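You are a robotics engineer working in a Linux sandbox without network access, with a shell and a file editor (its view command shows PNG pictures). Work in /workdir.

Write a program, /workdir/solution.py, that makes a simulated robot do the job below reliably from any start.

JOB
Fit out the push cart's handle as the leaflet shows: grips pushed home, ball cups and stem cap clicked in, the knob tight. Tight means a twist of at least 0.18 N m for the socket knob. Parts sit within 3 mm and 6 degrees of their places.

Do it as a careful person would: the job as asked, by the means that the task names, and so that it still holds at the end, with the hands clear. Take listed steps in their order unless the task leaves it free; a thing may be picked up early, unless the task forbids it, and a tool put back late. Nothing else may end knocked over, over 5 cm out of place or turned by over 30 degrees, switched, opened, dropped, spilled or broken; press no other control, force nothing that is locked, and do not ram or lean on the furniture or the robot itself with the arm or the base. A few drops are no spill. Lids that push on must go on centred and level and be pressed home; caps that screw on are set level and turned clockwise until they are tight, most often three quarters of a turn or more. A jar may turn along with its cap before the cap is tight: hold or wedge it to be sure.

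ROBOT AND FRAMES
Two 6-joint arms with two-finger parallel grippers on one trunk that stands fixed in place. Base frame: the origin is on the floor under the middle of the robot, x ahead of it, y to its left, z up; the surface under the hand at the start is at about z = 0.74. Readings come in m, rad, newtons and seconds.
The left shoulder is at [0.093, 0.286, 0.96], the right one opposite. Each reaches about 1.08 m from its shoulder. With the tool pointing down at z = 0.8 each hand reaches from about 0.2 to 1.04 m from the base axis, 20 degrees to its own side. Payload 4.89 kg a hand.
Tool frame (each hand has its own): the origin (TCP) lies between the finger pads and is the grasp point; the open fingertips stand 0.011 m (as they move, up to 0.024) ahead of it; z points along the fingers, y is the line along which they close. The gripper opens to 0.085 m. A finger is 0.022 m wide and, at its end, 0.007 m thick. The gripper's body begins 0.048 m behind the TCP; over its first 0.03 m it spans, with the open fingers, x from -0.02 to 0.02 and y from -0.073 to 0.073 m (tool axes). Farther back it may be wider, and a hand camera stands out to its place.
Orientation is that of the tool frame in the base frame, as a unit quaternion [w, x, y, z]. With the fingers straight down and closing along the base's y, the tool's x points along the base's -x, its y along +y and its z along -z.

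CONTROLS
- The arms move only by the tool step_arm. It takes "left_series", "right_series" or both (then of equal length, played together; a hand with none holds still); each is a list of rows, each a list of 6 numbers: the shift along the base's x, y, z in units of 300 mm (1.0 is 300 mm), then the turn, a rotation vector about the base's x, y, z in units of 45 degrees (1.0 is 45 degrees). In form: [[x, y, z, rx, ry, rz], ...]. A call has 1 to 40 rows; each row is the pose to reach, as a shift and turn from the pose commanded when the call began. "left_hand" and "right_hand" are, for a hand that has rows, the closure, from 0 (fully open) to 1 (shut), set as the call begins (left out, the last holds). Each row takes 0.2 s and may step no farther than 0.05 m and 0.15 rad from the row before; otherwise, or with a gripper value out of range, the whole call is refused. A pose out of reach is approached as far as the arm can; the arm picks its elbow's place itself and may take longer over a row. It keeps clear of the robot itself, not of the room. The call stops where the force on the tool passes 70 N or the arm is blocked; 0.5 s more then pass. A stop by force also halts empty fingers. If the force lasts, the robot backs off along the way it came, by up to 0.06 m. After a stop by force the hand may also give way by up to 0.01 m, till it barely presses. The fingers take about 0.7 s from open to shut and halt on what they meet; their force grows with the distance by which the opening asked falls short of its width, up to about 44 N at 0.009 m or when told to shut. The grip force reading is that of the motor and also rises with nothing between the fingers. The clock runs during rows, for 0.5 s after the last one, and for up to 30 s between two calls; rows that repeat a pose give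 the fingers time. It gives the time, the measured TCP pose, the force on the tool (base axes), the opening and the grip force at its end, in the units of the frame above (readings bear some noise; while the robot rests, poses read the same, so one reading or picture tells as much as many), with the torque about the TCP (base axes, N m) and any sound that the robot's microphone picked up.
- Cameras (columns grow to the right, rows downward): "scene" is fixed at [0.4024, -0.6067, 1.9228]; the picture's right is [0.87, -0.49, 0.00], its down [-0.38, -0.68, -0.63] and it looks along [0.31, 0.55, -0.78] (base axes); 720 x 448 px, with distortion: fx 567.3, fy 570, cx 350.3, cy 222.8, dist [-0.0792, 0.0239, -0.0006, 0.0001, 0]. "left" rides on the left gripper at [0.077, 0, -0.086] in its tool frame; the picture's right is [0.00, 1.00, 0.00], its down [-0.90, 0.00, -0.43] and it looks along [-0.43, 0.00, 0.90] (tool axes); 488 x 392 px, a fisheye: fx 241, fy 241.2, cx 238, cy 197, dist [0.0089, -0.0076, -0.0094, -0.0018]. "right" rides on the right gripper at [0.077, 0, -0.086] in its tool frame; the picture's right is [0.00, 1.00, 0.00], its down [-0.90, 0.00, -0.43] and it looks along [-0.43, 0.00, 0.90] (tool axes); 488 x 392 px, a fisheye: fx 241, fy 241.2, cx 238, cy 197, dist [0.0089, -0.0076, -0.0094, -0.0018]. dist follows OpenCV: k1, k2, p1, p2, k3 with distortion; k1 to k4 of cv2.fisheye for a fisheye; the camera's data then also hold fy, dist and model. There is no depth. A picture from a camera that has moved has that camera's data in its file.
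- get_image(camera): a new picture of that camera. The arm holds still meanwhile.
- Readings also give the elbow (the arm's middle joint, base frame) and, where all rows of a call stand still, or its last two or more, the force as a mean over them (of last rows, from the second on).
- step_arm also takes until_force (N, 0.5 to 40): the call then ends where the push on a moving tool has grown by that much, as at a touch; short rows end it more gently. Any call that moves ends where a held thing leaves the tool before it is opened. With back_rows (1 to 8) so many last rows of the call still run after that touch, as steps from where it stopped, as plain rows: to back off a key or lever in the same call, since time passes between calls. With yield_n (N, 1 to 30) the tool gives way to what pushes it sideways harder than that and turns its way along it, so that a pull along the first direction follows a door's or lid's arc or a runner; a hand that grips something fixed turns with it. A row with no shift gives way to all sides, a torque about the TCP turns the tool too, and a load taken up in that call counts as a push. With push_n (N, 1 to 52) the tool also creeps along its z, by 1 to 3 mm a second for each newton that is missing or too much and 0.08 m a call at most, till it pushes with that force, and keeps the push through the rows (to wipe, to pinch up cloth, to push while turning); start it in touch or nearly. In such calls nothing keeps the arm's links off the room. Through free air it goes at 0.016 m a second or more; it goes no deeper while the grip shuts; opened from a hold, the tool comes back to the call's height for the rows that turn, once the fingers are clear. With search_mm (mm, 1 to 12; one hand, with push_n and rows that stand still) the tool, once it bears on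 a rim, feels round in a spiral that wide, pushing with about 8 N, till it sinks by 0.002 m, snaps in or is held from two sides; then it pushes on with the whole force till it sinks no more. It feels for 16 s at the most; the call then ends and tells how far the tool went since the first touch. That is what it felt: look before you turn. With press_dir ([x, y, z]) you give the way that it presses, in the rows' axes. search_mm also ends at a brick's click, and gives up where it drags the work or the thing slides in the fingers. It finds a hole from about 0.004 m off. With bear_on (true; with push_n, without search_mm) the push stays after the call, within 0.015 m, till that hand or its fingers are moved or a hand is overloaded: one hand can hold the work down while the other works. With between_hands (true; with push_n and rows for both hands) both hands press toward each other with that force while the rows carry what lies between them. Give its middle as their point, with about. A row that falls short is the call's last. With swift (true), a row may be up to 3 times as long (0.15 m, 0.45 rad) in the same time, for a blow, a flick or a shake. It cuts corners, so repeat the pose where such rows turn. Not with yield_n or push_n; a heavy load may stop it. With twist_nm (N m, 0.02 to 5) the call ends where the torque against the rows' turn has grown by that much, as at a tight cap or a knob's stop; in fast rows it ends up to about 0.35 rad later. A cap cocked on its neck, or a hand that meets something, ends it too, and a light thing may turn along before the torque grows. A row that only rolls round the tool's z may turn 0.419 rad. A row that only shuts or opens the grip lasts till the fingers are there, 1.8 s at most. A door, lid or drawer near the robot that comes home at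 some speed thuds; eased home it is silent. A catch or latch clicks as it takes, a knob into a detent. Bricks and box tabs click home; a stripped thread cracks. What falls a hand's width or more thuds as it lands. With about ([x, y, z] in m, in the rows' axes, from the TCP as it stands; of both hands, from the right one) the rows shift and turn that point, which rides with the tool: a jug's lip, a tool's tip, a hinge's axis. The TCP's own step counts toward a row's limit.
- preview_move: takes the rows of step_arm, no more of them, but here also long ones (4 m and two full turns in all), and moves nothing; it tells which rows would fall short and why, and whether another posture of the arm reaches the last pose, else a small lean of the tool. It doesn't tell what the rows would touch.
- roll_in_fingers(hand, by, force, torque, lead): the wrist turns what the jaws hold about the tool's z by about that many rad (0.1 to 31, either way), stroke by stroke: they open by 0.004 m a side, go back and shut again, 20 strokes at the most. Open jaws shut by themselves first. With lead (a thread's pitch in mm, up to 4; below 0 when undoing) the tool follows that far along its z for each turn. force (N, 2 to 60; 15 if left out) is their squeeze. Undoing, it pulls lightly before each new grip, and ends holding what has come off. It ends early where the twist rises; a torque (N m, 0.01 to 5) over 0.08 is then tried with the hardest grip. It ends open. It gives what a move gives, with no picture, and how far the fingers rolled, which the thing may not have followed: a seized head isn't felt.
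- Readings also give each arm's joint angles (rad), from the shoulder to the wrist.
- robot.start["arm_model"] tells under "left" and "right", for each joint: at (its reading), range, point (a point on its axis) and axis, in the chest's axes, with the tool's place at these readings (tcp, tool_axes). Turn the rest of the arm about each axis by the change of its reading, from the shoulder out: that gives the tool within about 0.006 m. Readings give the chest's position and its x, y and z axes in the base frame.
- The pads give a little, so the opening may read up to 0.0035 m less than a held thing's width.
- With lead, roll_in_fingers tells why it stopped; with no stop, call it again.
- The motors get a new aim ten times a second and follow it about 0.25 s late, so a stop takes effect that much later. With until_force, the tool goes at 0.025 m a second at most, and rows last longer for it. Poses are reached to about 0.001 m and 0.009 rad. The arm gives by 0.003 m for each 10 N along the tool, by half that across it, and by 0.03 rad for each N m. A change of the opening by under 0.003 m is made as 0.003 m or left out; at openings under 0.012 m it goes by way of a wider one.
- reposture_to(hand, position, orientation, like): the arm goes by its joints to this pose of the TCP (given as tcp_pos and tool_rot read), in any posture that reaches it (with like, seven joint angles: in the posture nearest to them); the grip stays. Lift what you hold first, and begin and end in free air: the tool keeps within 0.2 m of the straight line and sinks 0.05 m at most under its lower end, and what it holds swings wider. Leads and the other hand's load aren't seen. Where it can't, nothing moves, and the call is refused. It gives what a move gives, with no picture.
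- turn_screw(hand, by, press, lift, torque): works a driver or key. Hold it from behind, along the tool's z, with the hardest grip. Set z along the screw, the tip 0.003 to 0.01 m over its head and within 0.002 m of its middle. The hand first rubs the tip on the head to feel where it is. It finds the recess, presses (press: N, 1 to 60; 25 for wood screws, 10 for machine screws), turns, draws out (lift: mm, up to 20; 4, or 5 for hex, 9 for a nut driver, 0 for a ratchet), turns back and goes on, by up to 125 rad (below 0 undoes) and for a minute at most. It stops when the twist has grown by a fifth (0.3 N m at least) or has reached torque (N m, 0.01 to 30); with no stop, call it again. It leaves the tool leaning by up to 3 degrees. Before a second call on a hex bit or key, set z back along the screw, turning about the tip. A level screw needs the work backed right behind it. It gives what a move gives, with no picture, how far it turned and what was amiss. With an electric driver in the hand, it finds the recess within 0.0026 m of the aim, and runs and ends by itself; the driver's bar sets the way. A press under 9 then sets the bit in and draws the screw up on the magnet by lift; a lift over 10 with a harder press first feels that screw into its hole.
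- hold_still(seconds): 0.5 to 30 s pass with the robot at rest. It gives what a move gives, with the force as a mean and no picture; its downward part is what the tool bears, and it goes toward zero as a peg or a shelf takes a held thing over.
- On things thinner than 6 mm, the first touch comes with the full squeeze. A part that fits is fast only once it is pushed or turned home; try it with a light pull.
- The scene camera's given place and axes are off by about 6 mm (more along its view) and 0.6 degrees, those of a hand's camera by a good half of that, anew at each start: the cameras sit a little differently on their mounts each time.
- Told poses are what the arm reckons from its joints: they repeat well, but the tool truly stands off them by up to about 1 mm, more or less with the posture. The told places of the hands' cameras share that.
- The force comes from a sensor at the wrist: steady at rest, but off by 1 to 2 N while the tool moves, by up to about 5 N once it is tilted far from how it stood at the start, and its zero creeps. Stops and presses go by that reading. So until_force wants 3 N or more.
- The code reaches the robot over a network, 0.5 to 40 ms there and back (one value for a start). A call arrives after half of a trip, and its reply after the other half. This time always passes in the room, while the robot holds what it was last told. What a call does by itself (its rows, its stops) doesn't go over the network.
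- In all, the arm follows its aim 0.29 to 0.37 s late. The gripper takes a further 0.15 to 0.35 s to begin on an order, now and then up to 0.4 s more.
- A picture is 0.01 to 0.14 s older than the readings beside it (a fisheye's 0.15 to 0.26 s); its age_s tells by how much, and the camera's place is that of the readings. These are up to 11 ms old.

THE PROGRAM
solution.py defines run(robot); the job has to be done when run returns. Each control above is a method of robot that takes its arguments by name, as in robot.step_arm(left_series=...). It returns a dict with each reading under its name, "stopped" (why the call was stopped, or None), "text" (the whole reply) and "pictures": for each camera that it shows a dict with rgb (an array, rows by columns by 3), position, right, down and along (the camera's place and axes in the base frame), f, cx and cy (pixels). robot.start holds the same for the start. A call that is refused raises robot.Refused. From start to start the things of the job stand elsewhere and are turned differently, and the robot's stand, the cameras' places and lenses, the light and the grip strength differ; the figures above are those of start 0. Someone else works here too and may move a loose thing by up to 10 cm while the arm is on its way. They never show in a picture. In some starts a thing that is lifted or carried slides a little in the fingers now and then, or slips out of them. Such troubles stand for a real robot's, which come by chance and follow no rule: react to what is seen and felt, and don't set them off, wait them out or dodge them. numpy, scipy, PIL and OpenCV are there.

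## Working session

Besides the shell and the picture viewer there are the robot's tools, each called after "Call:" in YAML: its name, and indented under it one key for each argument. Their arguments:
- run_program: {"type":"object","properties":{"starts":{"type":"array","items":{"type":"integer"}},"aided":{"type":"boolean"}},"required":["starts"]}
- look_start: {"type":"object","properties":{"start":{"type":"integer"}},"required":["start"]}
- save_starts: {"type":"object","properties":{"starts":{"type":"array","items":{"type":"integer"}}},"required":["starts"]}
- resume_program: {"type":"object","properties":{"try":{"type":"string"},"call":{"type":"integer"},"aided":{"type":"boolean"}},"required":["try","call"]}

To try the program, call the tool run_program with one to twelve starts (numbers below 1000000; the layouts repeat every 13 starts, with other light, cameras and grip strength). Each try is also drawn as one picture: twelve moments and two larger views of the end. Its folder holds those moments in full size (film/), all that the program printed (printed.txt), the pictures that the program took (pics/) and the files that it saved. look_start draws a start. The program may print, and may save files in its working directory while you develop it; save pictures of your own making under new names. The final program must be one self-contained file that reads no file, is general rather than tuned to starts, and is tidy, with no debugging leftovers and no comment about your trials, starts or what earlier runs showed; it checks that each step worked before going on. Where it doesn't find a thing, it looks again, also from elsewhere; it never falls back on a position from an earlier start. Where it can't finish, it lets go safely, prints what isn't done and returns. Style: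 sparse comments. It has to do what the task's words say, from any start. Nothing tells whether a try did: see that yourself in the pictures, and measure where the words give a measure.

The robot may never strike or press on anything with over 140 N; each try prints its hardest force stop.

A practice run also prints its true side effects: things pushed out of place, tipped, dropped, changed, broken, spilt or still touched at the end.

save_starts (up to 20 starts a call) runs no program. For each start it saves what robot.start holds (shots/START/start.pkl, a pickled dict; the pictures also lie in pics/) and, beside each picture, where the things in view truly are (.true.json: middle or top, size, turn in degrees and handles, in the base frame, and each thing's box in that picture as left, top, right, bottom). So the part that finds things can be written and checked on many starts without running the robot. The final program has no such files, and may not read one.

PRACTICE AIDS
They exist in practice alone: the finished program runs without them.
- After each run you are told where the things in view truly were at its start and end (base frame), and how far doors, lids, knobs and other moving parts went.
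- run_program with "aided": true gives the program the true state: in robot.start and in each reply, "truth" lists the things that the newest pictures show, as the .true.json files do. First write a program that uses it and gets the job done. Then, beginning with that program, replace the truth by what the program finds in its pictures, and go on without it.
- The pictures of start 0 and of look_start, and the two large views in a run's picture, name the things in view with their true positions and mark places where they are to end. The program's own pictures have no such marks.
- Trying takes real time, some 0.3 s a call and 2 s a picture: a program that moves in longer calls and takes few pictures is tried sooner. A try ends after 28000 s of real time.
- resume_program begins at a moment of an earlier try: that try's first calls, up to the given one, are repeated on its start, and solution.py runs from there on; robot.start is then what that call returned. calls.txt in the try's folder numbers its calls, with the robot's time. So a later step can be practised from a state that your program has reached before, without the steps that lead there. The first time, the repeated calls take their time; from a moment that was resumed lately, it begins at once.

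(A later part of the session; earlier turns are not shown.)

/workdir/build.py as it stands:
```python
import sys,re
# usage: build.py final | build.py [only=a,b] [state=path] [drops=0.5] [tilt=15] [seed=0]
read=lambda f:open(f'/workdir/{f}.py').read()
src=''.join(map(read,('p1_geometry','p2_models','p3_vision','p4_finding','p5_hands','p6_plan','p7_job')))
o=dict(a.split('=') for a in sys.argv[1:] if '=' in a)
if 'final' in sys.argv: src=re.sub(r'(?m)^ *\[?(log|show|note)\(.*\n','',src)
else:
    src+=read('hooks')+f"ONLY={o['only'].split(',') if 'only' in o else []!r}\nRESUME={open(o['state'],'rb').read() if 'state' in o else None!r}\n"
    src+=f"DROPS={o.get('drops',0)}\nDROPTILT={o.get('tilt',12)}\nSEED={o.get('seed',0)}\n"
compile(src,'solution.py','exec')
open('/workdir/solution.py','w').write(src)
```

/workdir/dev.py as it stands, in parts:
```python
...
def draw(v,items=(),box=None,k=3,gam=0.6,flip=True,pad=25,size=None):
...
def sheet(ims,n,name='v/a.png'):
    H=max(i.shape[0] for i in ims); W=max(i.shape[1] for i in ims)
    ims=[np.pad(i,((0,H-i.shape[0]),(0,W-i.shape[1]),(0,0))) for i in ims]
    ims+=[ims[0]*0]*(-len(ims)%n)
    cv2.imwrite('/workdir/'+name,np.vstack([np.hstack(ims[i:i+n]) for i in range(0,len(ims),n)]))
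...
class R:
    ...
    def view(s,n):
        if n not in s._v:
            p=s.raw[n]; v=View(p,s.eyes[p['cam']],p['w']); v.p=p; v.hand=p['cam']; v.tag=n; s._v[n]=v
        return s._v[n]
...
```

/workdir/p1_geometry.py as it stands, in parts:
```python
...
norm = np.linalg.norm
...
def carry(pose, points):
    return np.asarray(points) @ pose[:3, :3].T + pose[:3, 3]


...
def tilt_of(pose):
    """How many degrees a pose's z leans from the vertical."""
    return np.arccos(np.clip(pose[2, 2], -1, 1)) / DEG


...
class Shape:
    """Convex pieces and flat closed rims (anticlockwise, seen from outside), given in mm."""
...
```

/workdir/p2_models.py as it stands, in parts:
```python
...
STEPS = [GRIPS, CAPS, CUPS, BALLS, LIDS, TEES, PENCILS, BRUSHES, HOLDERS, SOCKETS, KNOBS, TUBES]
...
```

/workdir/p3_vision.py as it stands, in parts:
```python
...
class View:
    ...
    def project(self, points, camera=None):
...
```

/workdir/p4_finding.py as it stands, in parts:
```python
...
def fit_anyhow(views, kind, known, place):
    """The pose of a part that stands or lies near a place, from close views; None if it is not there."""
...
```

```bash
cd /workdir && f(){ sed -E 's/ M \[[^]]*\]//; s/ t [0-9.]+ / /' | cut -c1-130; }; grep -m1 -B16 "left the fingers" runs/015_start3/log.txt | f; echo; grep -m2 -B11 "tee was not caught" runs/015_start5/log.txt | f; echo;  grep -m1 -B12 "left the fingers" runs/015_start5/log.txt | f; grep -h -A4 "first touch" runs/015_start3/log.txt | grep -E "first|seated" | head -5
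```

```text
171 r 1  [0.8648, -0.0927, 0.8434] F [3.4, 2.0, 1.2] w 0.0227 0.1
172 r 6 {until_force: 4} [0.864, -0.0921, 0.8153] F [3.8, 1.9, 1.4] w 0.0227 0.0
173 r 1 {right_hand: 1.0} [0.864, -0.0921, 0.8153] F [3.7, 2.0, 1.4] w 0.0067 26.5
   > grasp miss [ 0.66 -0.64  4.41 -0.57  0.   -7.84] 0.0067
174 r 3  [0.8641, -0.0921, 0.8392] F [3.7, 1.8, 0.7] w 0.0067 26.3
175 r 25  [0.8502, -0.0121, 0.8803] F [1.7, 1.7, 4.3] w 0.0072 26.8
176 look right
   > held [ 0.01  0.13 -0.   -0.    0.01  0.  ] 0.4
   > TRUE slide [13.  3.  8.] tilt 169 pitch 45
   > console [-0.52 -0.42 -0.35  0.    0.    0.  ] 0.74
177 r 3  [0.8497, -0.0119, 0.8766] F [3.5, 2.3, 14.5] w 0.0072 26.6
178 r 1  [0.8499, -0.0122, 0.8696] F [4.0, 2.5, 15.2] w 0.0072 26.0
179 r 1  [0.8498, -0.0117, 0.8693] F [4.5, 2.7, 15.3] w 0.0072 27.0
180 r 7 {until_force: 4} [0.8478, -0.0125, 0.8303] F [1.7, 0.9, 1.4] w 0.0 21.8
   | heard: thud
   | stopped in row 7 (right hand): the held thing left the tool
   > TROUBLE the part left the fingers

   > inspected golf tee [0.9537, 0.2002, 0.743] 3 ([0.9572, 0.1792, 0.7442], 87) ('TRUE', ([0.957, 0.178, 0.743], 86))
   > refound golf tee [0.9572, 0.1792, 0.7442] 87 TRUE ([0.957, 0.178, 0.743], 86)
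   > ===== golf tee left 11.3 2.15 [45, -42]
125 l 13 {left_hand: 0.68} [0.9523, 0.2058, 0.7965] F [-0.3, 1.6, -2.9] w 0.0274 0.0
126 look left
   > sighted golf tee [ -1.27   0.05  -0.    -0.     0.   -11.74] 0.85
127 l 1  [0.9522, 0.2053, 0.7907] F [-1.0, 1.6, -3.3] w 0.0274 0.1
128 l 6 {until_force: 4} [0.9521, 0.205, 0.7689] F [-1.7, 0.9, -3.5] w 0.0274 0.1
   | stopped in row 6 (left hand): touch
129 l 1 {left_hand: 0.68} [0.9522, 0.2051, 0.7691] F [-1.7, 1.1, -3.6] w 0.0274 0.1
130 l 1  [0.9516, 0.2056, 0.7902] F [-1.2, 0.9, -3.3] w 0.0274 0.1
   > TROUBLE the golf tee was not caught
--
132 look left
   > sighted golf tee [ 0.33 -0.02 -0.    0.    0.    4.09] 0.95
133 l 1  [0.9526, 0.2063, 0.7908] F [-1.4, 1.1, -3.4] w 0.0274 0.2
134 l 1  [0.9525, 0.2048, 0.7908] F [-1.2, 1.7, -3.6] w 0.0274 0.0
135 l 1  [0.9523, 0.2048, 0.7906] F [-0.3, 0.9, -3.4] w 0.0274 0.0
136 l 6 {until_force: 4} [0.9525, 0.2056, 0.7683] F [-0.7, 1.4, -2.6] w 0.0274 0.1
   | stopped in row 6 (left hand): touch
137 l 1 {left_hand: 1.0} [0.9527, 0.2061, 0.7707] F [-1.7, 1.4, 2.3] w 0.0 20.9
   > grasp miss [-0.18 -0.65 -4.03  3.53  5.37 -0.38] 0.0
138 l 1 {left_hand: 0.68} [0.9527, 0.2061, 0.7709] F [-1.1, 0.9, -3.7] w 0.027 0.2
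139 l 1  [0.9522, 0.2049, 0.7882] F [-1.9, 1.0, -4.2] w 0.027 0.1
   > TROUBLE the golf tee was not caught

   > ===== umbrella socket right 15.0 1.02 [0, 0]
350 l 8  [0.6204, 0.4597, 0.9995] F [-0.5, 0.4, -1.0] w 0.0099 0.0
351 r 12 {right_hand: 0.32} [0.8549, -0.2125, 0.8113] F [-0.5, -0.4, 0.1] w 0.0581 0.0
352 look right
   > sighted umbrella socket [ 0.23 -0.38 -0.02  0.    0.   -7.6 ] 0.92
353 r 1  [0.8541, -0.213, 0.805] F [-0.3, -0.8, 0.3] w 0.0581 0.1
354 r 3 {until_force: 6} [0.8541, -0.2118, 0.7765] F [-0.3, -0.8, 0.3] w 0.0581 0.1
355 r 1 {right_hand: 1.0} [0.8544, -0.2123, 0.7766] F [-0.4, -0.7, 0.4] w 0.0422 30.6
   > grasp miss [-0.09 -0.34 -0.17 -0.84  5.9   2.94] 0.0422
356 r 2  [0.8543, -0.2126, 0.7883] F [-0.1, -0.6, -0.8] w 0.0422 30.9
357 r 7  [0.8551, -0.1801, 0.837] F [-0.5, -0.5, 0.3] w 0.0 3.3
   | stopped in row 5 (right hand): the held thing left the tool
   > TROUBLE the part left the fingers
   > first touch True 1.03 [-0.54  0.23 -1.03 -1.07 -0.76  3.14]
   > seated [ 0.57  0.03  0.1  -0.67  7.16 -0.  ] 0.57 0.95
   > first touch True 0.22 [ 0.22 -0.27 -0.37  1.26 -6.96  1.79]
   > seated [-0.04 -0.32 -0.02 -0.84 -3.02  0.  ] 0.98 0.72
   > first touch True 1.73 [-0.51  0.29 -1.6   2.84  3.61 -1.  ]
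```

```bash
cd /workdir && cat > t45.py <<'EOF'
# replay of inspections: t45.py run:n ...  (n = call number of the inspection, or 'list')
exec(open('dev.py').read())
V_=['-v' in sys.argv]
def log(*a):
    if V_[0]: print('   >',*a,flush=True)
K={k.name:k for k in STEPS}
def known_of(t): return [(K[s].shape if isinstance(s,str) and s in K else globals()[s] if isinstance(s,str) else Shape(s),p) for s,p in t['known']]
def insp(r): return [t for t in r.notes if t['what']=='inspected']
if __name__=='__main__':
  ims=[]
  for a in sys.argv[1:]:
    if a=='-v': continue
    run,_,ns=a.partition(':'); r=R(run)
    for t in insp(r):
        if ns and str(t['n']) not in ns.split(','): continue
        tr=t['truth']; near=tr and norm(tr['centre']-t['place'])<.06
        if not ns: print(run,t['n'],t['kind'],t['place'],(tr['centre'],tr['tilt']) if near else None); continue
        V=[r.view(n) for n in t['views']]; k=K[t['kind']]; pose=fit_anyhow(V,k,known_of(t),t['place'])
        print(run,t['n'],k.name,None if pose is None else (carry(pose,k.shape.middle),round(tilt_of(pose))),(tr['centre'],tr['tilt']) if near else None)
        S=int(max(130,k.shape.radius*3400))
        for v in V:
            c=np.clip(v.project(np.array(tr['centre']) if near else t['place']),S/2,np.array([488,392])-S/2).astype(int)
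            ims.append(cv2.resize(draw(v,[] if pose is None else [(k.shape,pose)],k=2,box=(c[0]-S//2,c[1]-S//2,c[0]+S//2,c[1]+S//2)),(260,260),interpolation=cv2.INTER_AREA))
  if ims: sheet(ims,6)
EOF
python3 t45.py 015_3 015_5 015_7 | cut -c1-110 | grep -v "None$" | awk '{print $1,$2,$4,$(NF-3),$(NF-2),$(NF-1),$NF}' | tr '\n' ';'; python3 t45.py 015_3 015_5 | grep knob
```

```text
015_3 46 tee ([0.844, -0.102, 0.743], 86);015_3 69 tee ([0.86, -0.163, 0.743], 86);015_3 100 tee ([0.818, -0.243, 0.743], 86);015_3 142 tee ([0.919, 0.085, 0.749], 72);015_3 166 [ ([0.864, -0.044, 0.793], 90);015_3 194 [0.9644 ([0.948, -0.002, 0.743], 90);015_3 220 [ ([0.82, -0.253, 0.743], 90);015_3 277 holder ([0.853, 0.267, 0.768], 0);015_3 315 socket ([0.797, -0.117, 0.771], 18);015_5 47 tee ([0.899, -0.066, 0.743], 86);015_5 95 tee ([0.857, 0.083, 0.792], 90);015_5 124 tee ([0.957, 0.178, 0.743], 86);015_5 179 tee ([0.708, -0.08, 0.743], 86);015_5 205 tee ([0.777, -0.255, 0.743], 86);015_5 237 tee ([0.899, -0.066, 0.743], 86);015_5 252 [ ([0.935, -0.204, 0.789], 7);015_5 273 [ ([0.916, -0.052, 0.743], 90);015_5 323 holder ([0.755, 0.399, 0.774], 11);015_5 331 holder ([0.755, 0.399, 0.774], 11);015_5 370 socket ([0.851, -0.19, 0.758], 0);015_5 429 tube ([0.823, -0.2, 0.795], 0);015_7 48 tee ([0.923, 0.053, 0.743], 86);015_7 119 tee ([0.877, -0.13, 0.743], 86);015_3 350 knob [ 0.6094 -0.2143  0.7512] None
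015_3 358 knob [ 0.6211 -0.1745  0.833 ] None
015_3 366 knob [0.6181 0.0145 0.815 ] None
015_3 372 knob [0.7711 0.0655 0.797 ] None
015_5 406 knob [1.0032 0.0608 0.812 ] None
```

```bash
cd /workdir; ls; wc -l p?_*.py hooks.py build.py
```

```text
base.py
build.py
cal.pkl
cal_cam.pkl
cal_tool.pkl
dev.py
e1.py
e2.py
e3.py
e4.py
fit0.py
g.sh
geo.py
hooks.py
o1.txt
o2.txt
old
ov.py
p1_geometry.py
p2_models.py
p3_vision.py
p4_finding.py
p5_hands.py
p6_plan.py
p7_job.py
pics
runs
shots
slides.py
solution.py
start0
stats.py
sub.py
t1.py
t10.py
t11.py
t12.py
t13.py
t14.py
t15.py
t16.py
t17.py
t18.py
t2.py
t20.py
t21.py
t22.py
t23.py
t24.py
t3.py
t30.py
t31.py
t32.py
t33.py
t34.py
t35.py
t36.py
t37.py
t38.py
t39.py
t4.py
t40.py
t41.py
t42.py
t43.py
t44.py
t45.py
t5.py
t6.py
t7.py
t8.py
t9.py
top.py
v
   183 p1_geometry.py
   139 p2_models.py
   281 p3_vision.py
   252 p4_finding.py
   176 p5_hands.py
   332 p6_plan.py
   522 p7_job.py
   107 hooks.py
    11 build.py
  2003 total
```

```bash
cd /workdir; cat p7_job.py
```

```text
# ---------------------------------------------------------------- the job

FAR_CORNER = np.array([1.12, 0.6])
SEARCH_ORDER = [BALLS, LIDS, SOCKETS, CAPS, CUPS, BRUSHES, TEES, PENCILS, HOLDERS, GRIPS, TUBES, KNOBS]
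GRIP_LANES = Shape([slab(BAR_X - 35, BAR_X + 35, -BAR_END - 125, BAR_END + 125, -50, 60)])
TIGHT_TWIST = 0.3


def vantage(x, y, z, yaw=0, pitch=0):
    return frame([x, y, z], pointing(yaw * DEG, pitch * DEG))


def upright(part):
    """A part's pose; for a tee in its rack, without the lean that the jaws will take out of it."""
    if part.kind is not TEES or part.fallen:
        return part.pose
    hold = np.array(part.kind.hold) * MM
    axes = turn(swing(part.pose[:3, 2], UP)) @ part.pose[:3, :3]
    return frame(carry(part.pose, hold) - axes @ hold, axes)


def in_place(kind, pose, goal):
    axis = 0 if kind is GRIPS else 2
    lean = 0 if kind is BALLS else np.arccos(min(abs(pose[:3, axis] @ goal[:3, axis]), 1))
    return norm(carry(pose, kind.shape.middle) - carry(goal, kind.shape.middle)) < 3 * MM and lean < 6 * DEG


class Job:
    def __init__(self, robot):
        self.rig = Rig(robot)
        self.hands = self.rig.hands
        self.parts, self.fixtures, self.console = [], [], {}
        self.corner = AREA_LOW

    def things(self, hand=None, but=(), loose=True):
        console = self.console.get(hand or self.hands[0])
        return [(shape, console) for shape in (CONSOLE, BOARD, STUDS) if console is not None] + self.fixtures + [
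            (part.kind.shape, part.pose) for part in self.parts
            if part not in but and not part.lost and (loose or part.seated)]

    def filled(self, kinds):
        return [(kind.shape, self.console[self.hands[0]] @ seat) for kind in kinds for seat in kind.seats]

    def plan_seating(self, part, seat, things):
        if part.fallen and part.kind not in PEGS:
            return None
        goals = {hand: self.console[hand] @ seat for hand in self.hands}
        return next(plan_moves(self.hands, part, [goals], things, True), None)

    # ------------------------------------------------------------ looking

    def first_look(self):
        views = []
        for x, apart in ((0.8, 0.28), (0.7, 0.2), (0.88, 0.38)):
            self.rig.move_both([vantage(x, 0.12 + hand.sign * apart, 0.97) for hand in self.hands])
            views += [hand.look() for hand in self.hands]
            rough = spot(views, CONSOLE, frame(DECK * UP, yaw=-45 * DEG), 90 * DEG, cell=4 * MM, most=1)
            if rough:
                return views, rough[0][0]
        raise DeadEnd("the console was not found")

    def survey(self):
        """Measures the console with each hand's camera, and finds the parts."""
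        left, right = self.hands
        views, console = self.first_look()
        close = {left: [vantage(0.03, 0.04, 0.11), vantage(0.03, 0.03, 0.1, -80), vantage(0.07, 0.03, 0.1, -10, 28),
                        vantage(-0.01, 0.11, 0.1, 70)],
                 right: [vantage(0.025, -0.075, 0.11, 10), vantage(0.01, -0.065, 0.11, 90),
                         vantage(0.07, -0.07, 0.11, 25, 28), vantage(-0.01, -0.15, 0.11, -50)]}
        wide = {left: [vantage(0.92, 0.42, 0.92, 0, 20), vantage(0.72, 0.38, 0.93)],
                right: [vantage(0.92, -0.24, 0.93, 0, 25), vantage(0.72, -0.25, 0.95, -20)]}
        for near, far in ((left, right), (right, left)):
            own = []
            for pose, other in itertools.zip_longest(close[near], wide[far]):
                goals = {near: console @ pose, far: far.tool if other is None else other}
                self.rig.move_both([goals[left], goals[right]])
                own.append(near.look())
                views += own[-1:] + ([] if other is None else [far.look()])
            self.console[near], error = calibrate(own, console)
            log("calibration", near.side, self.console[near][:3, 3], error, near.eye.seat * 1e3)
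            if error > 0.4:
                raise Trouble("the console was not seen clearly")
        self.corner = spot_bench_corner(views)
        for kind in SEARCH_ORDER:
            poses = find(views, kind, self.things(), self.corner, FAR_CORNER, len(kind.seats))
            self.parts += [Part(kind, pose) for pose in poses]
            self.parts += [Part(kind, console, lost=True) for _ in kind.seats[len(poses):]]
        self.fixtures += spot_leaflet(views, self.things())
        for kinds, margin, height in (([BALLS], 24, 12), (PEGS, 21, 20)):
            row = [part.pose for part in self.parts if part.kind in kinds and not part.lost]
            self.fixtures += [rack_under(row, margin, height)] if len(row) > 1 else []
        log("missing", [part.kind.name for part in self.parts if part.lost])
        return True

    def look_from(self, hand, pose):
        self.travel(hand, pose, OPEN)
        return hand.look()

    def look_around(self, part, place, height):
        hands = sorted(self.hands, key=lambda hand: abs(hand.base[1] - place[1]))
        return [self.look_from(*point) for point in viewpoints(hands, part.kind, place, self.things(but=[part]), height)]

    def inspect(self, part, place):
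        """Looks closely at a place from three sides; returns the part's pose if it is there."""
        known, views = self.things(but=[part]), self.look_around(part, place, 0.065)
        pose = fit_anyhow(views, part.kind, known, place) if len(views) > 1 else None
        log("inspected", part.kind.name, place, len(views), None if pose is None else (carry(pose, part.kind.shape.middle).round(4).tolist(), round(tilt_of(pose))), keep(part, place, known, len(views)))
        [show(view, [] if pose is None else [(part.kind.shape, pose)], f"inspect{k}") for k, view in enumerate(views)]
        return pose

    def search(self, part, views=()):
        """Finds a part again, near where it was or else anywhere on the bench; returns whether it did."""
        kind, near, views, tried = part.kind, part.middle[:2], list(views), []
        part.lost = part.strayed = True
        for reach in (0.18, 1.0):
            if reach < 1:
                views += self.look_around(part, np.r_[np.clip(near, self.corner, [0.92, 0.56]), BENCH + 0.02], 0.16)
            else:
                views += [self.look_from(self.hands[y < 0.09], vantage(x, y, 0.96, 0, pitch))
                          for y in (0.45, 0.22, -0.02, -0.26) for x, pitch in ((0.7, 0), (0.9, 20))]
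            low, high = np.maximum(near - reach, self.corner), np.minimum(near + reach, FAR_CORNER)
            leads = [carry(pose, kind.shape.middle) for pose in find(views, kind, self.things(), low, high)]
            for lead in leads + blotches(views, kind, self.things(), low, high)[:3]:
                if all(norm(lead - other) > 0.025 for other in tried):
                    tried.append(lead)
                    pose = self.inspect(part, lead)
                    if pose is not None:
                        part.pose, part.lost = pose, False
                        note("refound", self.hands[0], part)
                        return True
        return False

    def sight(self, hand, part):
        """Looks at a loose part from where the hand is; returns whether it is about where it was."""
        view, before = hand.look(), part.middle
        pose, quality = refine([view], part.kind, part.pose, self.things(hand, [part]), 5)
        log("sighted", part.kind.name, between(part.pose, pose) * 1e3, round(quality, 2))
        show(view, [(part.kind.shape, pose)], "take")
        if quality > (0.35 if part.kind in RACKED + (HOLDERS, KNOBS) else 0.45):
            part.pose = pose
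            return norm(part.middle - before) < 5 * MM
        hover, opening, labelled = hand.tool, hand.width, part.pose
        if not self.search(part, [view]) or norm(part.middle - before) > 5 * MM or part.kind not in RACKED or part.fallen:
            return False
        part.pose = frame(part.pose[:3, 3], turn(swing(labelled[:3, 2], part.pose[:3, 2])) @ labelled[:3, :3])
        self.travel(hand, hover, opening)
        return True

    # ------------------------------------------------------------ carrying

    def travel(self, hand, goal, opening=None, rest=2):
        for other in self.hands:
            if other is not hand and norm(between(other.tool, other.home)[:3]) > 0.02:
                self.hop(other, other.home)
        self.hop(hand, goal, opening, rest)

    def hop(self, hand, goal, opening=None, rest=0):
        things = self.things(hand, [hand.part])
        if hand.part:
            hand.follow(low_route(hand, goal, things, self.corner[0]) + [goal] * (rest + 1))
        else:
            corners = high_route(hand, goal, max(hand.width, opening or 0), things)
            hand.move(*corners, opening=opening, stride=0.045, rest=rest)

    def take(self, part, plan):
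        hand, kind = plan.hand, part.kind
        grasp = upright(part) @ plan.spin @ plan.grasp
        top = carry(part.pose, kind.shape.points)[:, 2].max()
        self.travel(hand, shifted(grasp, max(top + 0.036 - grasp[2, 3], 0.03) * UP), plan.opening)
        if not self.sight(hand, part):
            raise Trouble(f"the {kind.name} has moved")
        grasp = upright(part) @ plan.spin @ plan.grasp
        above = shifted(grasp, (hand.tool[2, 3] - grasp[2, 3] - 0.006) * UP)
        hand.move(above)
        if plan.room < 3 * MM or part.fallen:
            hand.settle(above)
        slim = part.fallen and kind in (TEES, PENCILS)
        hand.feel(shifted(grasp, -4 * MM * slim * UP), 4 if slim else 6, 5 * MM if slim else 0.01)
        caught = hand.tool[2, 3] - grasp[2, 3] < 2 * MM
        if caught:
            hand.jaws(26 * MM if kind is GRIPS else 0)
            log("grasp miss", between(hand.tool, grasp) * 1e3, hand.width)
            caught = hand.grips(kind)
        if not caught:
            part.failures.append(plan.spin @ plan.grasp)
            hand.jaws(plan.opening)
            hand.move(above)
            raise Trouble(f"the {kind.name} was not caught")
        part.pose = part.pose @ plan.spin
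        hand.part, hand.held = part, inv(hand.tool) @ part.pose
        hand.held[1, 3] -= (inv(hand.tool) @ grasp)[1, 3]
        note("grasped", hand)
        if kind not in PEGS or part.fallen:
            shift = way_clear(hand, part, self.things(hand, [part]))
            if shift.any():
                log("drawing out", shift * 1e3)
                hand.move(shifted(hand.tool, 2 * MM * UP), shifted(hand.tool, shift), stride=0.01)
        hand.move(shifted(hand.tool, (0.024 if kind in PEGS else 0.012) * UP), stride=0.012)

    def check_hold(self, hand):
        """Looks how the part sits in the fingers; returns the picture and how well the part was seen."""
        view, part = hand.look(), hand.part
        held, support = refit_held(view, part.kind, hand.held, self.things(hand, [part]))
        log("held", between(hand.held, held) * 1e3, round(support, 2))
        note("aim", hand)
        hand.held = held
        return view, support

    def let_go(self, hand):
        part = hand.part
        part.pose, hand.part = hand.tool @ hand.held, None
        hand.jaws((part.kind.width + 6) * MM)
        hand.move(*raised(hand.tool, 15, 45), stride=0.02, rest=2)

    def set_down(self, hand, goal):
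        """Puts the held part on the bench or back in its rack."""
        part = hand.part
        self.travel(hand, shifted(goal, 0.035 * UP) @ inv(hand.held))
        view, _ = self.check_hold(hand)
        show(view, [(part.kind.shape, view.tool @ hand.held)], "down")
        hand.move(shifted(goal, 0.025 * UP) @ inv(hand.held))
        hand.feel(shifted(goal, -0.008 * UP) @ inv(hand.held), 4)
        self.let_go(hand)
        part.lost = part.fallen or abs(part.pose[2, 3] - goal[2, 3]) > 4 * MM
        part.pose = frame([*part.pose[:2, 3], goal[2, 3]], goal[:3, :3])

    def free_places(self, part, things):
        """Places on the bench that stay clear of the whole job, the nearest first."""
        kind, console = part.kind, self.console[self.hands[0]]
        seat = console @ kind.seats[0]
        things = things + self.filled(STEPS)
        if not all(other.seated for other in self.parts if other.kind is GRIPS):
            things.append((GRIP_LANES, console))
        length, size = [kind.shape.radius] * 2 if kind in PEGS else np.ptp(kind.shape.points[:, :2], axis=0) / 2
        low = self.corner + [size, length] + 0.02 + 0.05 * (part.fallen or kind is BALLS)
        grid = np.dstack(np.meshgrid(np.arange(low[0], 1.0, 0.015), np.arange(low[1], 0.56 - length, 0.015))).reshape(-1, 2)
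        body = [end * (length - size) * seat[:3, 0] + (BENCH + z) * UP for end in (-1, 1) for z in (0.008, 0.03, 0.055)]
        room = np.min([shape.distances(pose, np.c_[grid, np.zeros(len(grid))] + point, 0.15)
                       for shape, pose in things for point in body], 0) - size
        cost = norm(grid - part.middle[:2], axis=1) + 0.5 * norm(grid - seat[:2, 3], axis=1) \
            + 6 * np.maximum((0.08 if part.fallen else 0.04) - room, 0)
        order = [k for k in np.argsort(cost) if room[k] > 0.012][:90:6]
        return [dict.fromkeys(self.hands, frame([*grid[k], BENCH], seat[:3, :3])) for k in order]

    def plan_aside(self, part, things, roundabout=False):
        """A move that turns a fallen part up or makes a part ready to fit; if roundabout, one that leads to that."""
        kind = part.kind
        later = things + self.filled(STEPS[:STEPS.index(kind)])
        for plan in plan_moves(self.hands, part, self.free_places(part, things), things, False):
            moved = Part(kind, plan.goal)
            if (moved.fallen and tilt_of(moved.pose) < tilt_of(part.pose) - 40 or self.plan_seating(moved, kind.seats[0], later)
                    or roundabout and self.plan_aside(moved, things)):
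                return plan
        return None

    def set_aside(self, part):
        """Moves a part to a free place; returns whether there was a way to."""
        things = self.things(but=[part])
        plan = self.plan_aside(part, things) or part.fallen and self.plan_aside(part, things, True)
        if plan:
            log("===== aside", part.kind.name, plan.hand.side, round(plan.room * 1e3, 1), plan.goal[:3, 3], pitches(part, plan), round(tilt_of(plan.goal)))
            self.take(part, plan)
            self.set_down(plan.hand, plan.goal)
        return bool(plan)

    # ------------------------------------------------------------ seating

    def aim(self, hand, goal):
        """Looks at the held part over its goal; returns the goal as this picture has it."""
        view, support = self.check_hold(hand)
        part, console = hand.part, self.console[hand]
        held = (part.kind.shape, view.tool @ hand.held)
        seen, sure = fit_pose([view], CONSOLE, console, steps(x=0.7, y=0.7, z=0.2), (2, 2),
                              self.things(hand, [part])[3:] + [held])
        log("console", between(console, seen) * 1e3, round(sure, 2))
        show(view, [held, (CONSOLE, seen)], "aim")
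        if support < 0.35:
            raise Trouble(f"the {part.kind.name} does not sit in the fingers as it should")
        return seen @ inv(console) @ goal if sure > 0.4 else goal

    def short(self, hand, goal):
        """How many mm the held part is from home."""
        return between(goal, hand.tool @ hand.held)[:3] @ way_out(hand.part.kind, goal) / MM

    def enter(self, hand, goal):
        """Leads the held part into its seat till it bears; returns the goal as last seen."""
        kind = hand.part.kind
        way = way_out(kind, goal)
        enough = {GRIPS: kind.entry - 8, KNOBS: 7.4, LIDS: 3, BALLS: 3}.get(kind, kind.entry / 2)
        for attempt, (ahead, aside) in enumerate(((0, 0), (1.6, 0), (-1.6, 0), (0, 1.2), (0, -1.2))):
            start = shifted(goal, way * (kind.entry + 12) * MM) @ inv(hand.held)
            hand.move(start, stride=0.01, rest=2) if attempt else self.travel(hand, start)
            side = hand.tool[:3, 1]
            seen = shifted(self.aim(hand, goal), (ahead * np.cross(side, way) + aside * side) * MM)
            home = seen @ inv(hand.held)
            mouth = shifted(home, way * (kind.entry + 2.5) * MM)
            hand.move(mouth, stride=0.01, rest=1)
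            hand.settle(mouth)
            self.rig.snaps = 0
            depth = {GRIPS: kind.entry - 15}.get(kind, -6) * MM
            touched = kind is TEES and hand.feel(shifted(home, way * (kind.entry - 4) * MM), 3, 1.5 * MM)
            touched = touched or hand.feel(shifted(home, way * depth), 8 if kind is GRIPS else 4)
            log("first touch", touched, round(self.short(hand, seen), 2), between(hand.tool, home) * 1e3)
            if self.short(hand, seen) > enough and kind is not TEES:
                hand.search(-way, min(4 + 2 * attempt, 8))
                log("searched", round(self.short(hand, seen), 2), between(hand.tool, home) * 1e3)
            if self.short(hand, seen) <= enough:
                return seen
            hand.move(shifted(hand.tool, way * 8 * MM), stride=0.005)
        hand.part.failures.append(inv(hand.held))
        raise Trouble(f"the {kind.name} did not go in")

    def push_home(self, hand, goal):
        """Pushes a grip up to its collar, with a fresh hold as long as a gap shows."""
        part, way, held = hand.part, way_out(GRIPS, goal), hand.held
        for force in (32, 40, 40):
            hand.jaws(0)
            hand.feel(shifted(hand.tool, -way * (self.short(hand, goal) + 16) * MM), force)
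            log("pushed", round(self.short(hand, goal), 2))
            self.let_go(hand)
            view = hand.look()
            pose, support = fit_pose([view], GRIP, goal, [np.r_[way * MM, 0, 0, 0]] + steps(x=0.4, z=0.3, rx=0.3, rz=0.3),
                                     (40, 2), self.things(hand, [part]))
            gap = between(goal, pose)[:3] @ way
            log("gap", round(gap * 1e3, 1), round(support, 2))
            show(view, [(GRIP, pose)], "gap")
            if gap < 2 * MM:
                return
            grasp = shifted(goal, gap * way) @ inv(held)
            hand.move(*raised(grasp, 40, 0), opening=(GRIPS.width + 12) * MM, stride=0.01, rest=2)
            hand.part = part
        self.let_go(hand)
        raise DeadEnd("a foam grip does not go home")

    def click_in(self, hand, goal):
        """Presses a cup or the cap till it snaps: first in the jaws, then with the fingertips on its top."""
        kind = hand.part.kind
        hand.push(-UP, 28, 8 * MM)
        log("pressed", round(self.short(hand, goal), 2), self.rig.snaps)
        self.let_go(hand)
        opening = 26 * MM if kind is CUPS else 0
        top = carry(goal, kind.shape.points)[:, 2].max() + finger_joints(opening)[1] * MM
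        pose = frame([*goal[:2, 3], top], turn(swing(hand.tool[:3, 2], -UP)) @ hand.tool[:3, :3])
        for force in (28, 38):
            if not self.rig.snaps:
                hand.move(*raised(pose, 14), opening=opening, stride=0.01, rest=3)
                hand.push(-UP, force, 16 * MM)
                log("fingertips", (hand.tool[2, 3] - top) / MM, self.rig.snaps)
                hand.move(*raised(pose, 35), stride=0.02, rest=2)

    def tighten(self, hand, goal):
        """Turns the knob down a lobe at a time, and the last of the way by degrees."""
        grasp, aim = inv(hand.held), hand.tool
        start = frame([*goal[:2, 3], (hand.tool @ hand.held)[2, 3]], goal[:3, :3])
        idle = hand.reading("wrist_torque")[2]

        def pose(angle, down=0.0):
            return shifted(start, -(min(0.15 * stroke, 3) + down) * MM * UP) @ frame(yaw=-angle * DEG) @ grasp

        for stroke in range(50):
            angle = 0
            while angle < 70:
                arc = [pose(a, 1.5 * (stroke < 3)) for a in np.arange(72, angle, -6)[::-1]]
                stopped = hand.play(arc + [pose(72)], start=aim, twist_nm=0.25)
                aim, angle = (hand.tool, yaw_of(grasp @ inv(hand.tool) @ start) / DEG) if stopped else (pose(72), 72)
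                twists = []
                while stopped and (len(twists) < 3 or twists[-1] > 0.11) and len(twists) < 20:
                    angle += 1.2
                    hand.play([pose(angle)] * 3, start=aim)
                    aim = pose(angle)
                    twists.append(hand.reading("wrist_torque")[2] - idle)
                    log("twist", stroke, round(angle, 1), round(twists[-1], 2))
                    if sum(twists[-2:]) / 2 > TIGHT_TWIST:
                        self.let_go(hand)
                        return
            hand.jaws((KNOBS.width + 8) * MM)
            idle = (idle + hand.reading("wrist_torque")[2]) / 2
            hand.play([pose(a) for a in np.linspace(angle, 0, 12)[1:]], start=aim)
            aim = pose(0)
            hand.jaws(0)
            if not hand.grips(KNOBS):
                raise Trouble("the knob came off its stud")
        self.let_go(hand)
        raise DeadEnd("the knob does not get tight")

    def seat(self, part, plan):
        hand, kind, goal = plan.hand, part.kind, plan.goal
        if kind is KNOBS:
            goal = stroke_start(hand, goal, plan.grasp, self.things(hand, [part]))
        goal = self.enter(hand, goal)
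        fasten = {GRIPS: self.push_home, CAPS: self.click_in, CUPS: self.click_in, KNOBS: self.tighten}.get(kind)
        fasten(hand, goal) if fasten else self.let_go(hand)
        if kind is KNOBS:
            goal = frame(goal[:3, 3], part.pose[:3, :3])
        elif kind is not GRIPS:
            self.confirm(hand, part, goal)
        note("done", hand, part)
        part.pose, part.seated = goal, True

    def confirm(self, hand, part, goal):
        """Looks whether a part that has been let go sits in its seat; in doubt, from all sides."""
        kind, view, others = part.kind, hand.look(), self.things(hand, [part])
        pose, support = fit_pose([view], kind.shape, goal, steps(x=0.5, y=0.5, z=0.3, rx=1, ry=1), (2, 2), others)
        coloured = view.filling(kind.shape, pose, others)[1]
        log("seated", between(goal, pose) * 1e3, round(coloured, 2), round(support, 2))
        show(view, [(kind.shape, pose)], "done")
        heard = self.rig.snaps or kind not in (CAPS, CUPS)
        if heard and support > (0.4 if kind is TEES else 0.55) and coloured > 0.35 and in_place(kind, pose, goal):
            return
        pose = self.inspect(part, carry(goal, kind.shape.middle))
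        if pose is not None and not (pose[2, 2] > 0 and in_place(kind, pose, goal)):
            part.pose, part.strayed = pose, True
            raise Trouble(f"the {kind.name} does not sit in its place")
        if pose is None and support < 0.3:
            part.lost = True
            raise Trouble(f"the {kind.name} is not in its place")

    # ------------------------------------------------------------ the steps

    def advance(self, kind, seat):
        """Fits a part to the seat and returns True, or else moves one thing that stands in the way of that."""
        loose = sorted((part for part in self.parts if part.kind is kind and not part.seated),
                       key=lambda part: -part.strayed - part.pose[1, 3] * (np.sign(seat[1, 3]) if kind is GRIPS else 1))
        if not loose:
            part = Part(kind, self.console[self.hands[0]] @ seat)
            if not self.search(part):
                raise DeadEnd(f"no {kind.name} was found")
            self.parts.append(part)
            return False
        movable = [part for part in self.parts if not part.seated and (part.kind not in RACKED or part.strayed)]
        for part in loose:
            plan = self.plan_seating(part, seat, self.things(but=[part]))
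            if plan and not crowding(part, plan, [other for other in movable if other is not part], 3 * MM):
                log("=====", kind.name, plan.hand.side, round(plan.room * 1e3, 1), round(plan.cost, 2), pitches(part, plan))
                self.take(part, plan)
                self.seat(part, plan)
                return True
            if part.fallen and not plan and self.set_aside(part):
                return False
        for part in loose:
            others = [other for other in movable if other is not part]
            plan = self.plan_seating(part, seat, self.things(but=movable + [part]))
            crowd = crowding(part, plan, others, ROOMY) if plan else []
            if any(map(self.set_aside, crowd + [part] * (part in movable))):
                return False
        raise DeadEnd(f"there is no way to get at the {kind.name}")

    def free_hemmed(self):
        """Moves a part aside that earlier steps would leave too little room to pick up; returns whether none is left."""
        for part in self.parts:
            earlier = self.filled(STEPS[:STEPS.index(part.kind)])
            if part.kind not in RACKED and clearance(part.kind.shape.points, [part.pose], earlier, 0.05) < 0.045:
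                plan = self.plan_seating(part, part.kind.seats[0], self.things(loose=False) + earlier)
                if (plan is None or plan.room < 4 * MM) and self.set_aside(part):
                    return False
        return True

    def put_away(self, hand):
        """Puts down what a hand still holds after a mishap."""
        part = hand.part
        if not hand.grips(part.kind):
            part.pose, part.lost, hand.part = hand.tool @ hand.held, True, None
            note("dropped", hand, part)
            return
        hand.move(shifted(hand.tool, 0.02 * UP))
        things = self.things(but=[part])
        places = [] if part.kind in RACKED else self.free_places(part, things)
        plan = next(plan_moves(self.hands, part, places, things, False), None)
        self.set_down(hand, plan.goal if plan else part.pose)

    def recover(self):
        for hand in self.hands:
            if hand.part:
                self.put_away(hand)
        for part in [part for part in self.parts if part.lost]:
            if not self.search(part):
                self.parts.remove(part)

    def persist(self, step, *arguments):
        """Repeats a step until it reports that it is done, and clears up after each mishap."""
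        reason = "it makes no headway"
        for _ in range(12):
            try:
                self.recover()
                if step(*arguments):
                    return
            except Trouble as trouble:
                log("TROUBLE", trouble)
                reason = trouble
        raise DeadEnd(reason)

    def withdraw(self):
        """Leaves both hands empty and clear of the work."""
        for hand in self.hands:
            with suppress(Trouble):
                if hand.part:
                    self.put_away(hand)
            with suppress(Trouble):
                if hand.part:
                    hand.feel(shifted(hand.tool, (BENCH - hand.tool[2, 3]) * UP), 4, 0.01)
                    self.let_go(hand)
            with suppress(Trouble):
                self.hop(hand, hand.home)


def run(robot):
    job = Job(robot)
    remaining = [(kind, seat) for kind in STEPS for seat in kind.seats]
    try:
        job.persist(job.survey)
        job.persist(job.free_hemmed)
        while remaining:
            job.persist(job.advance, *remaining[0])
            remaining.pop(0)
    except DeadEnd as reason:
        print(f"Stopped: {reason}. Not fitted: {', '.join(kind.name for kind, _ in remaining)}.")
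    else:
        print("The handle is fitted out.")
    finally:
        job.withdraw()
```

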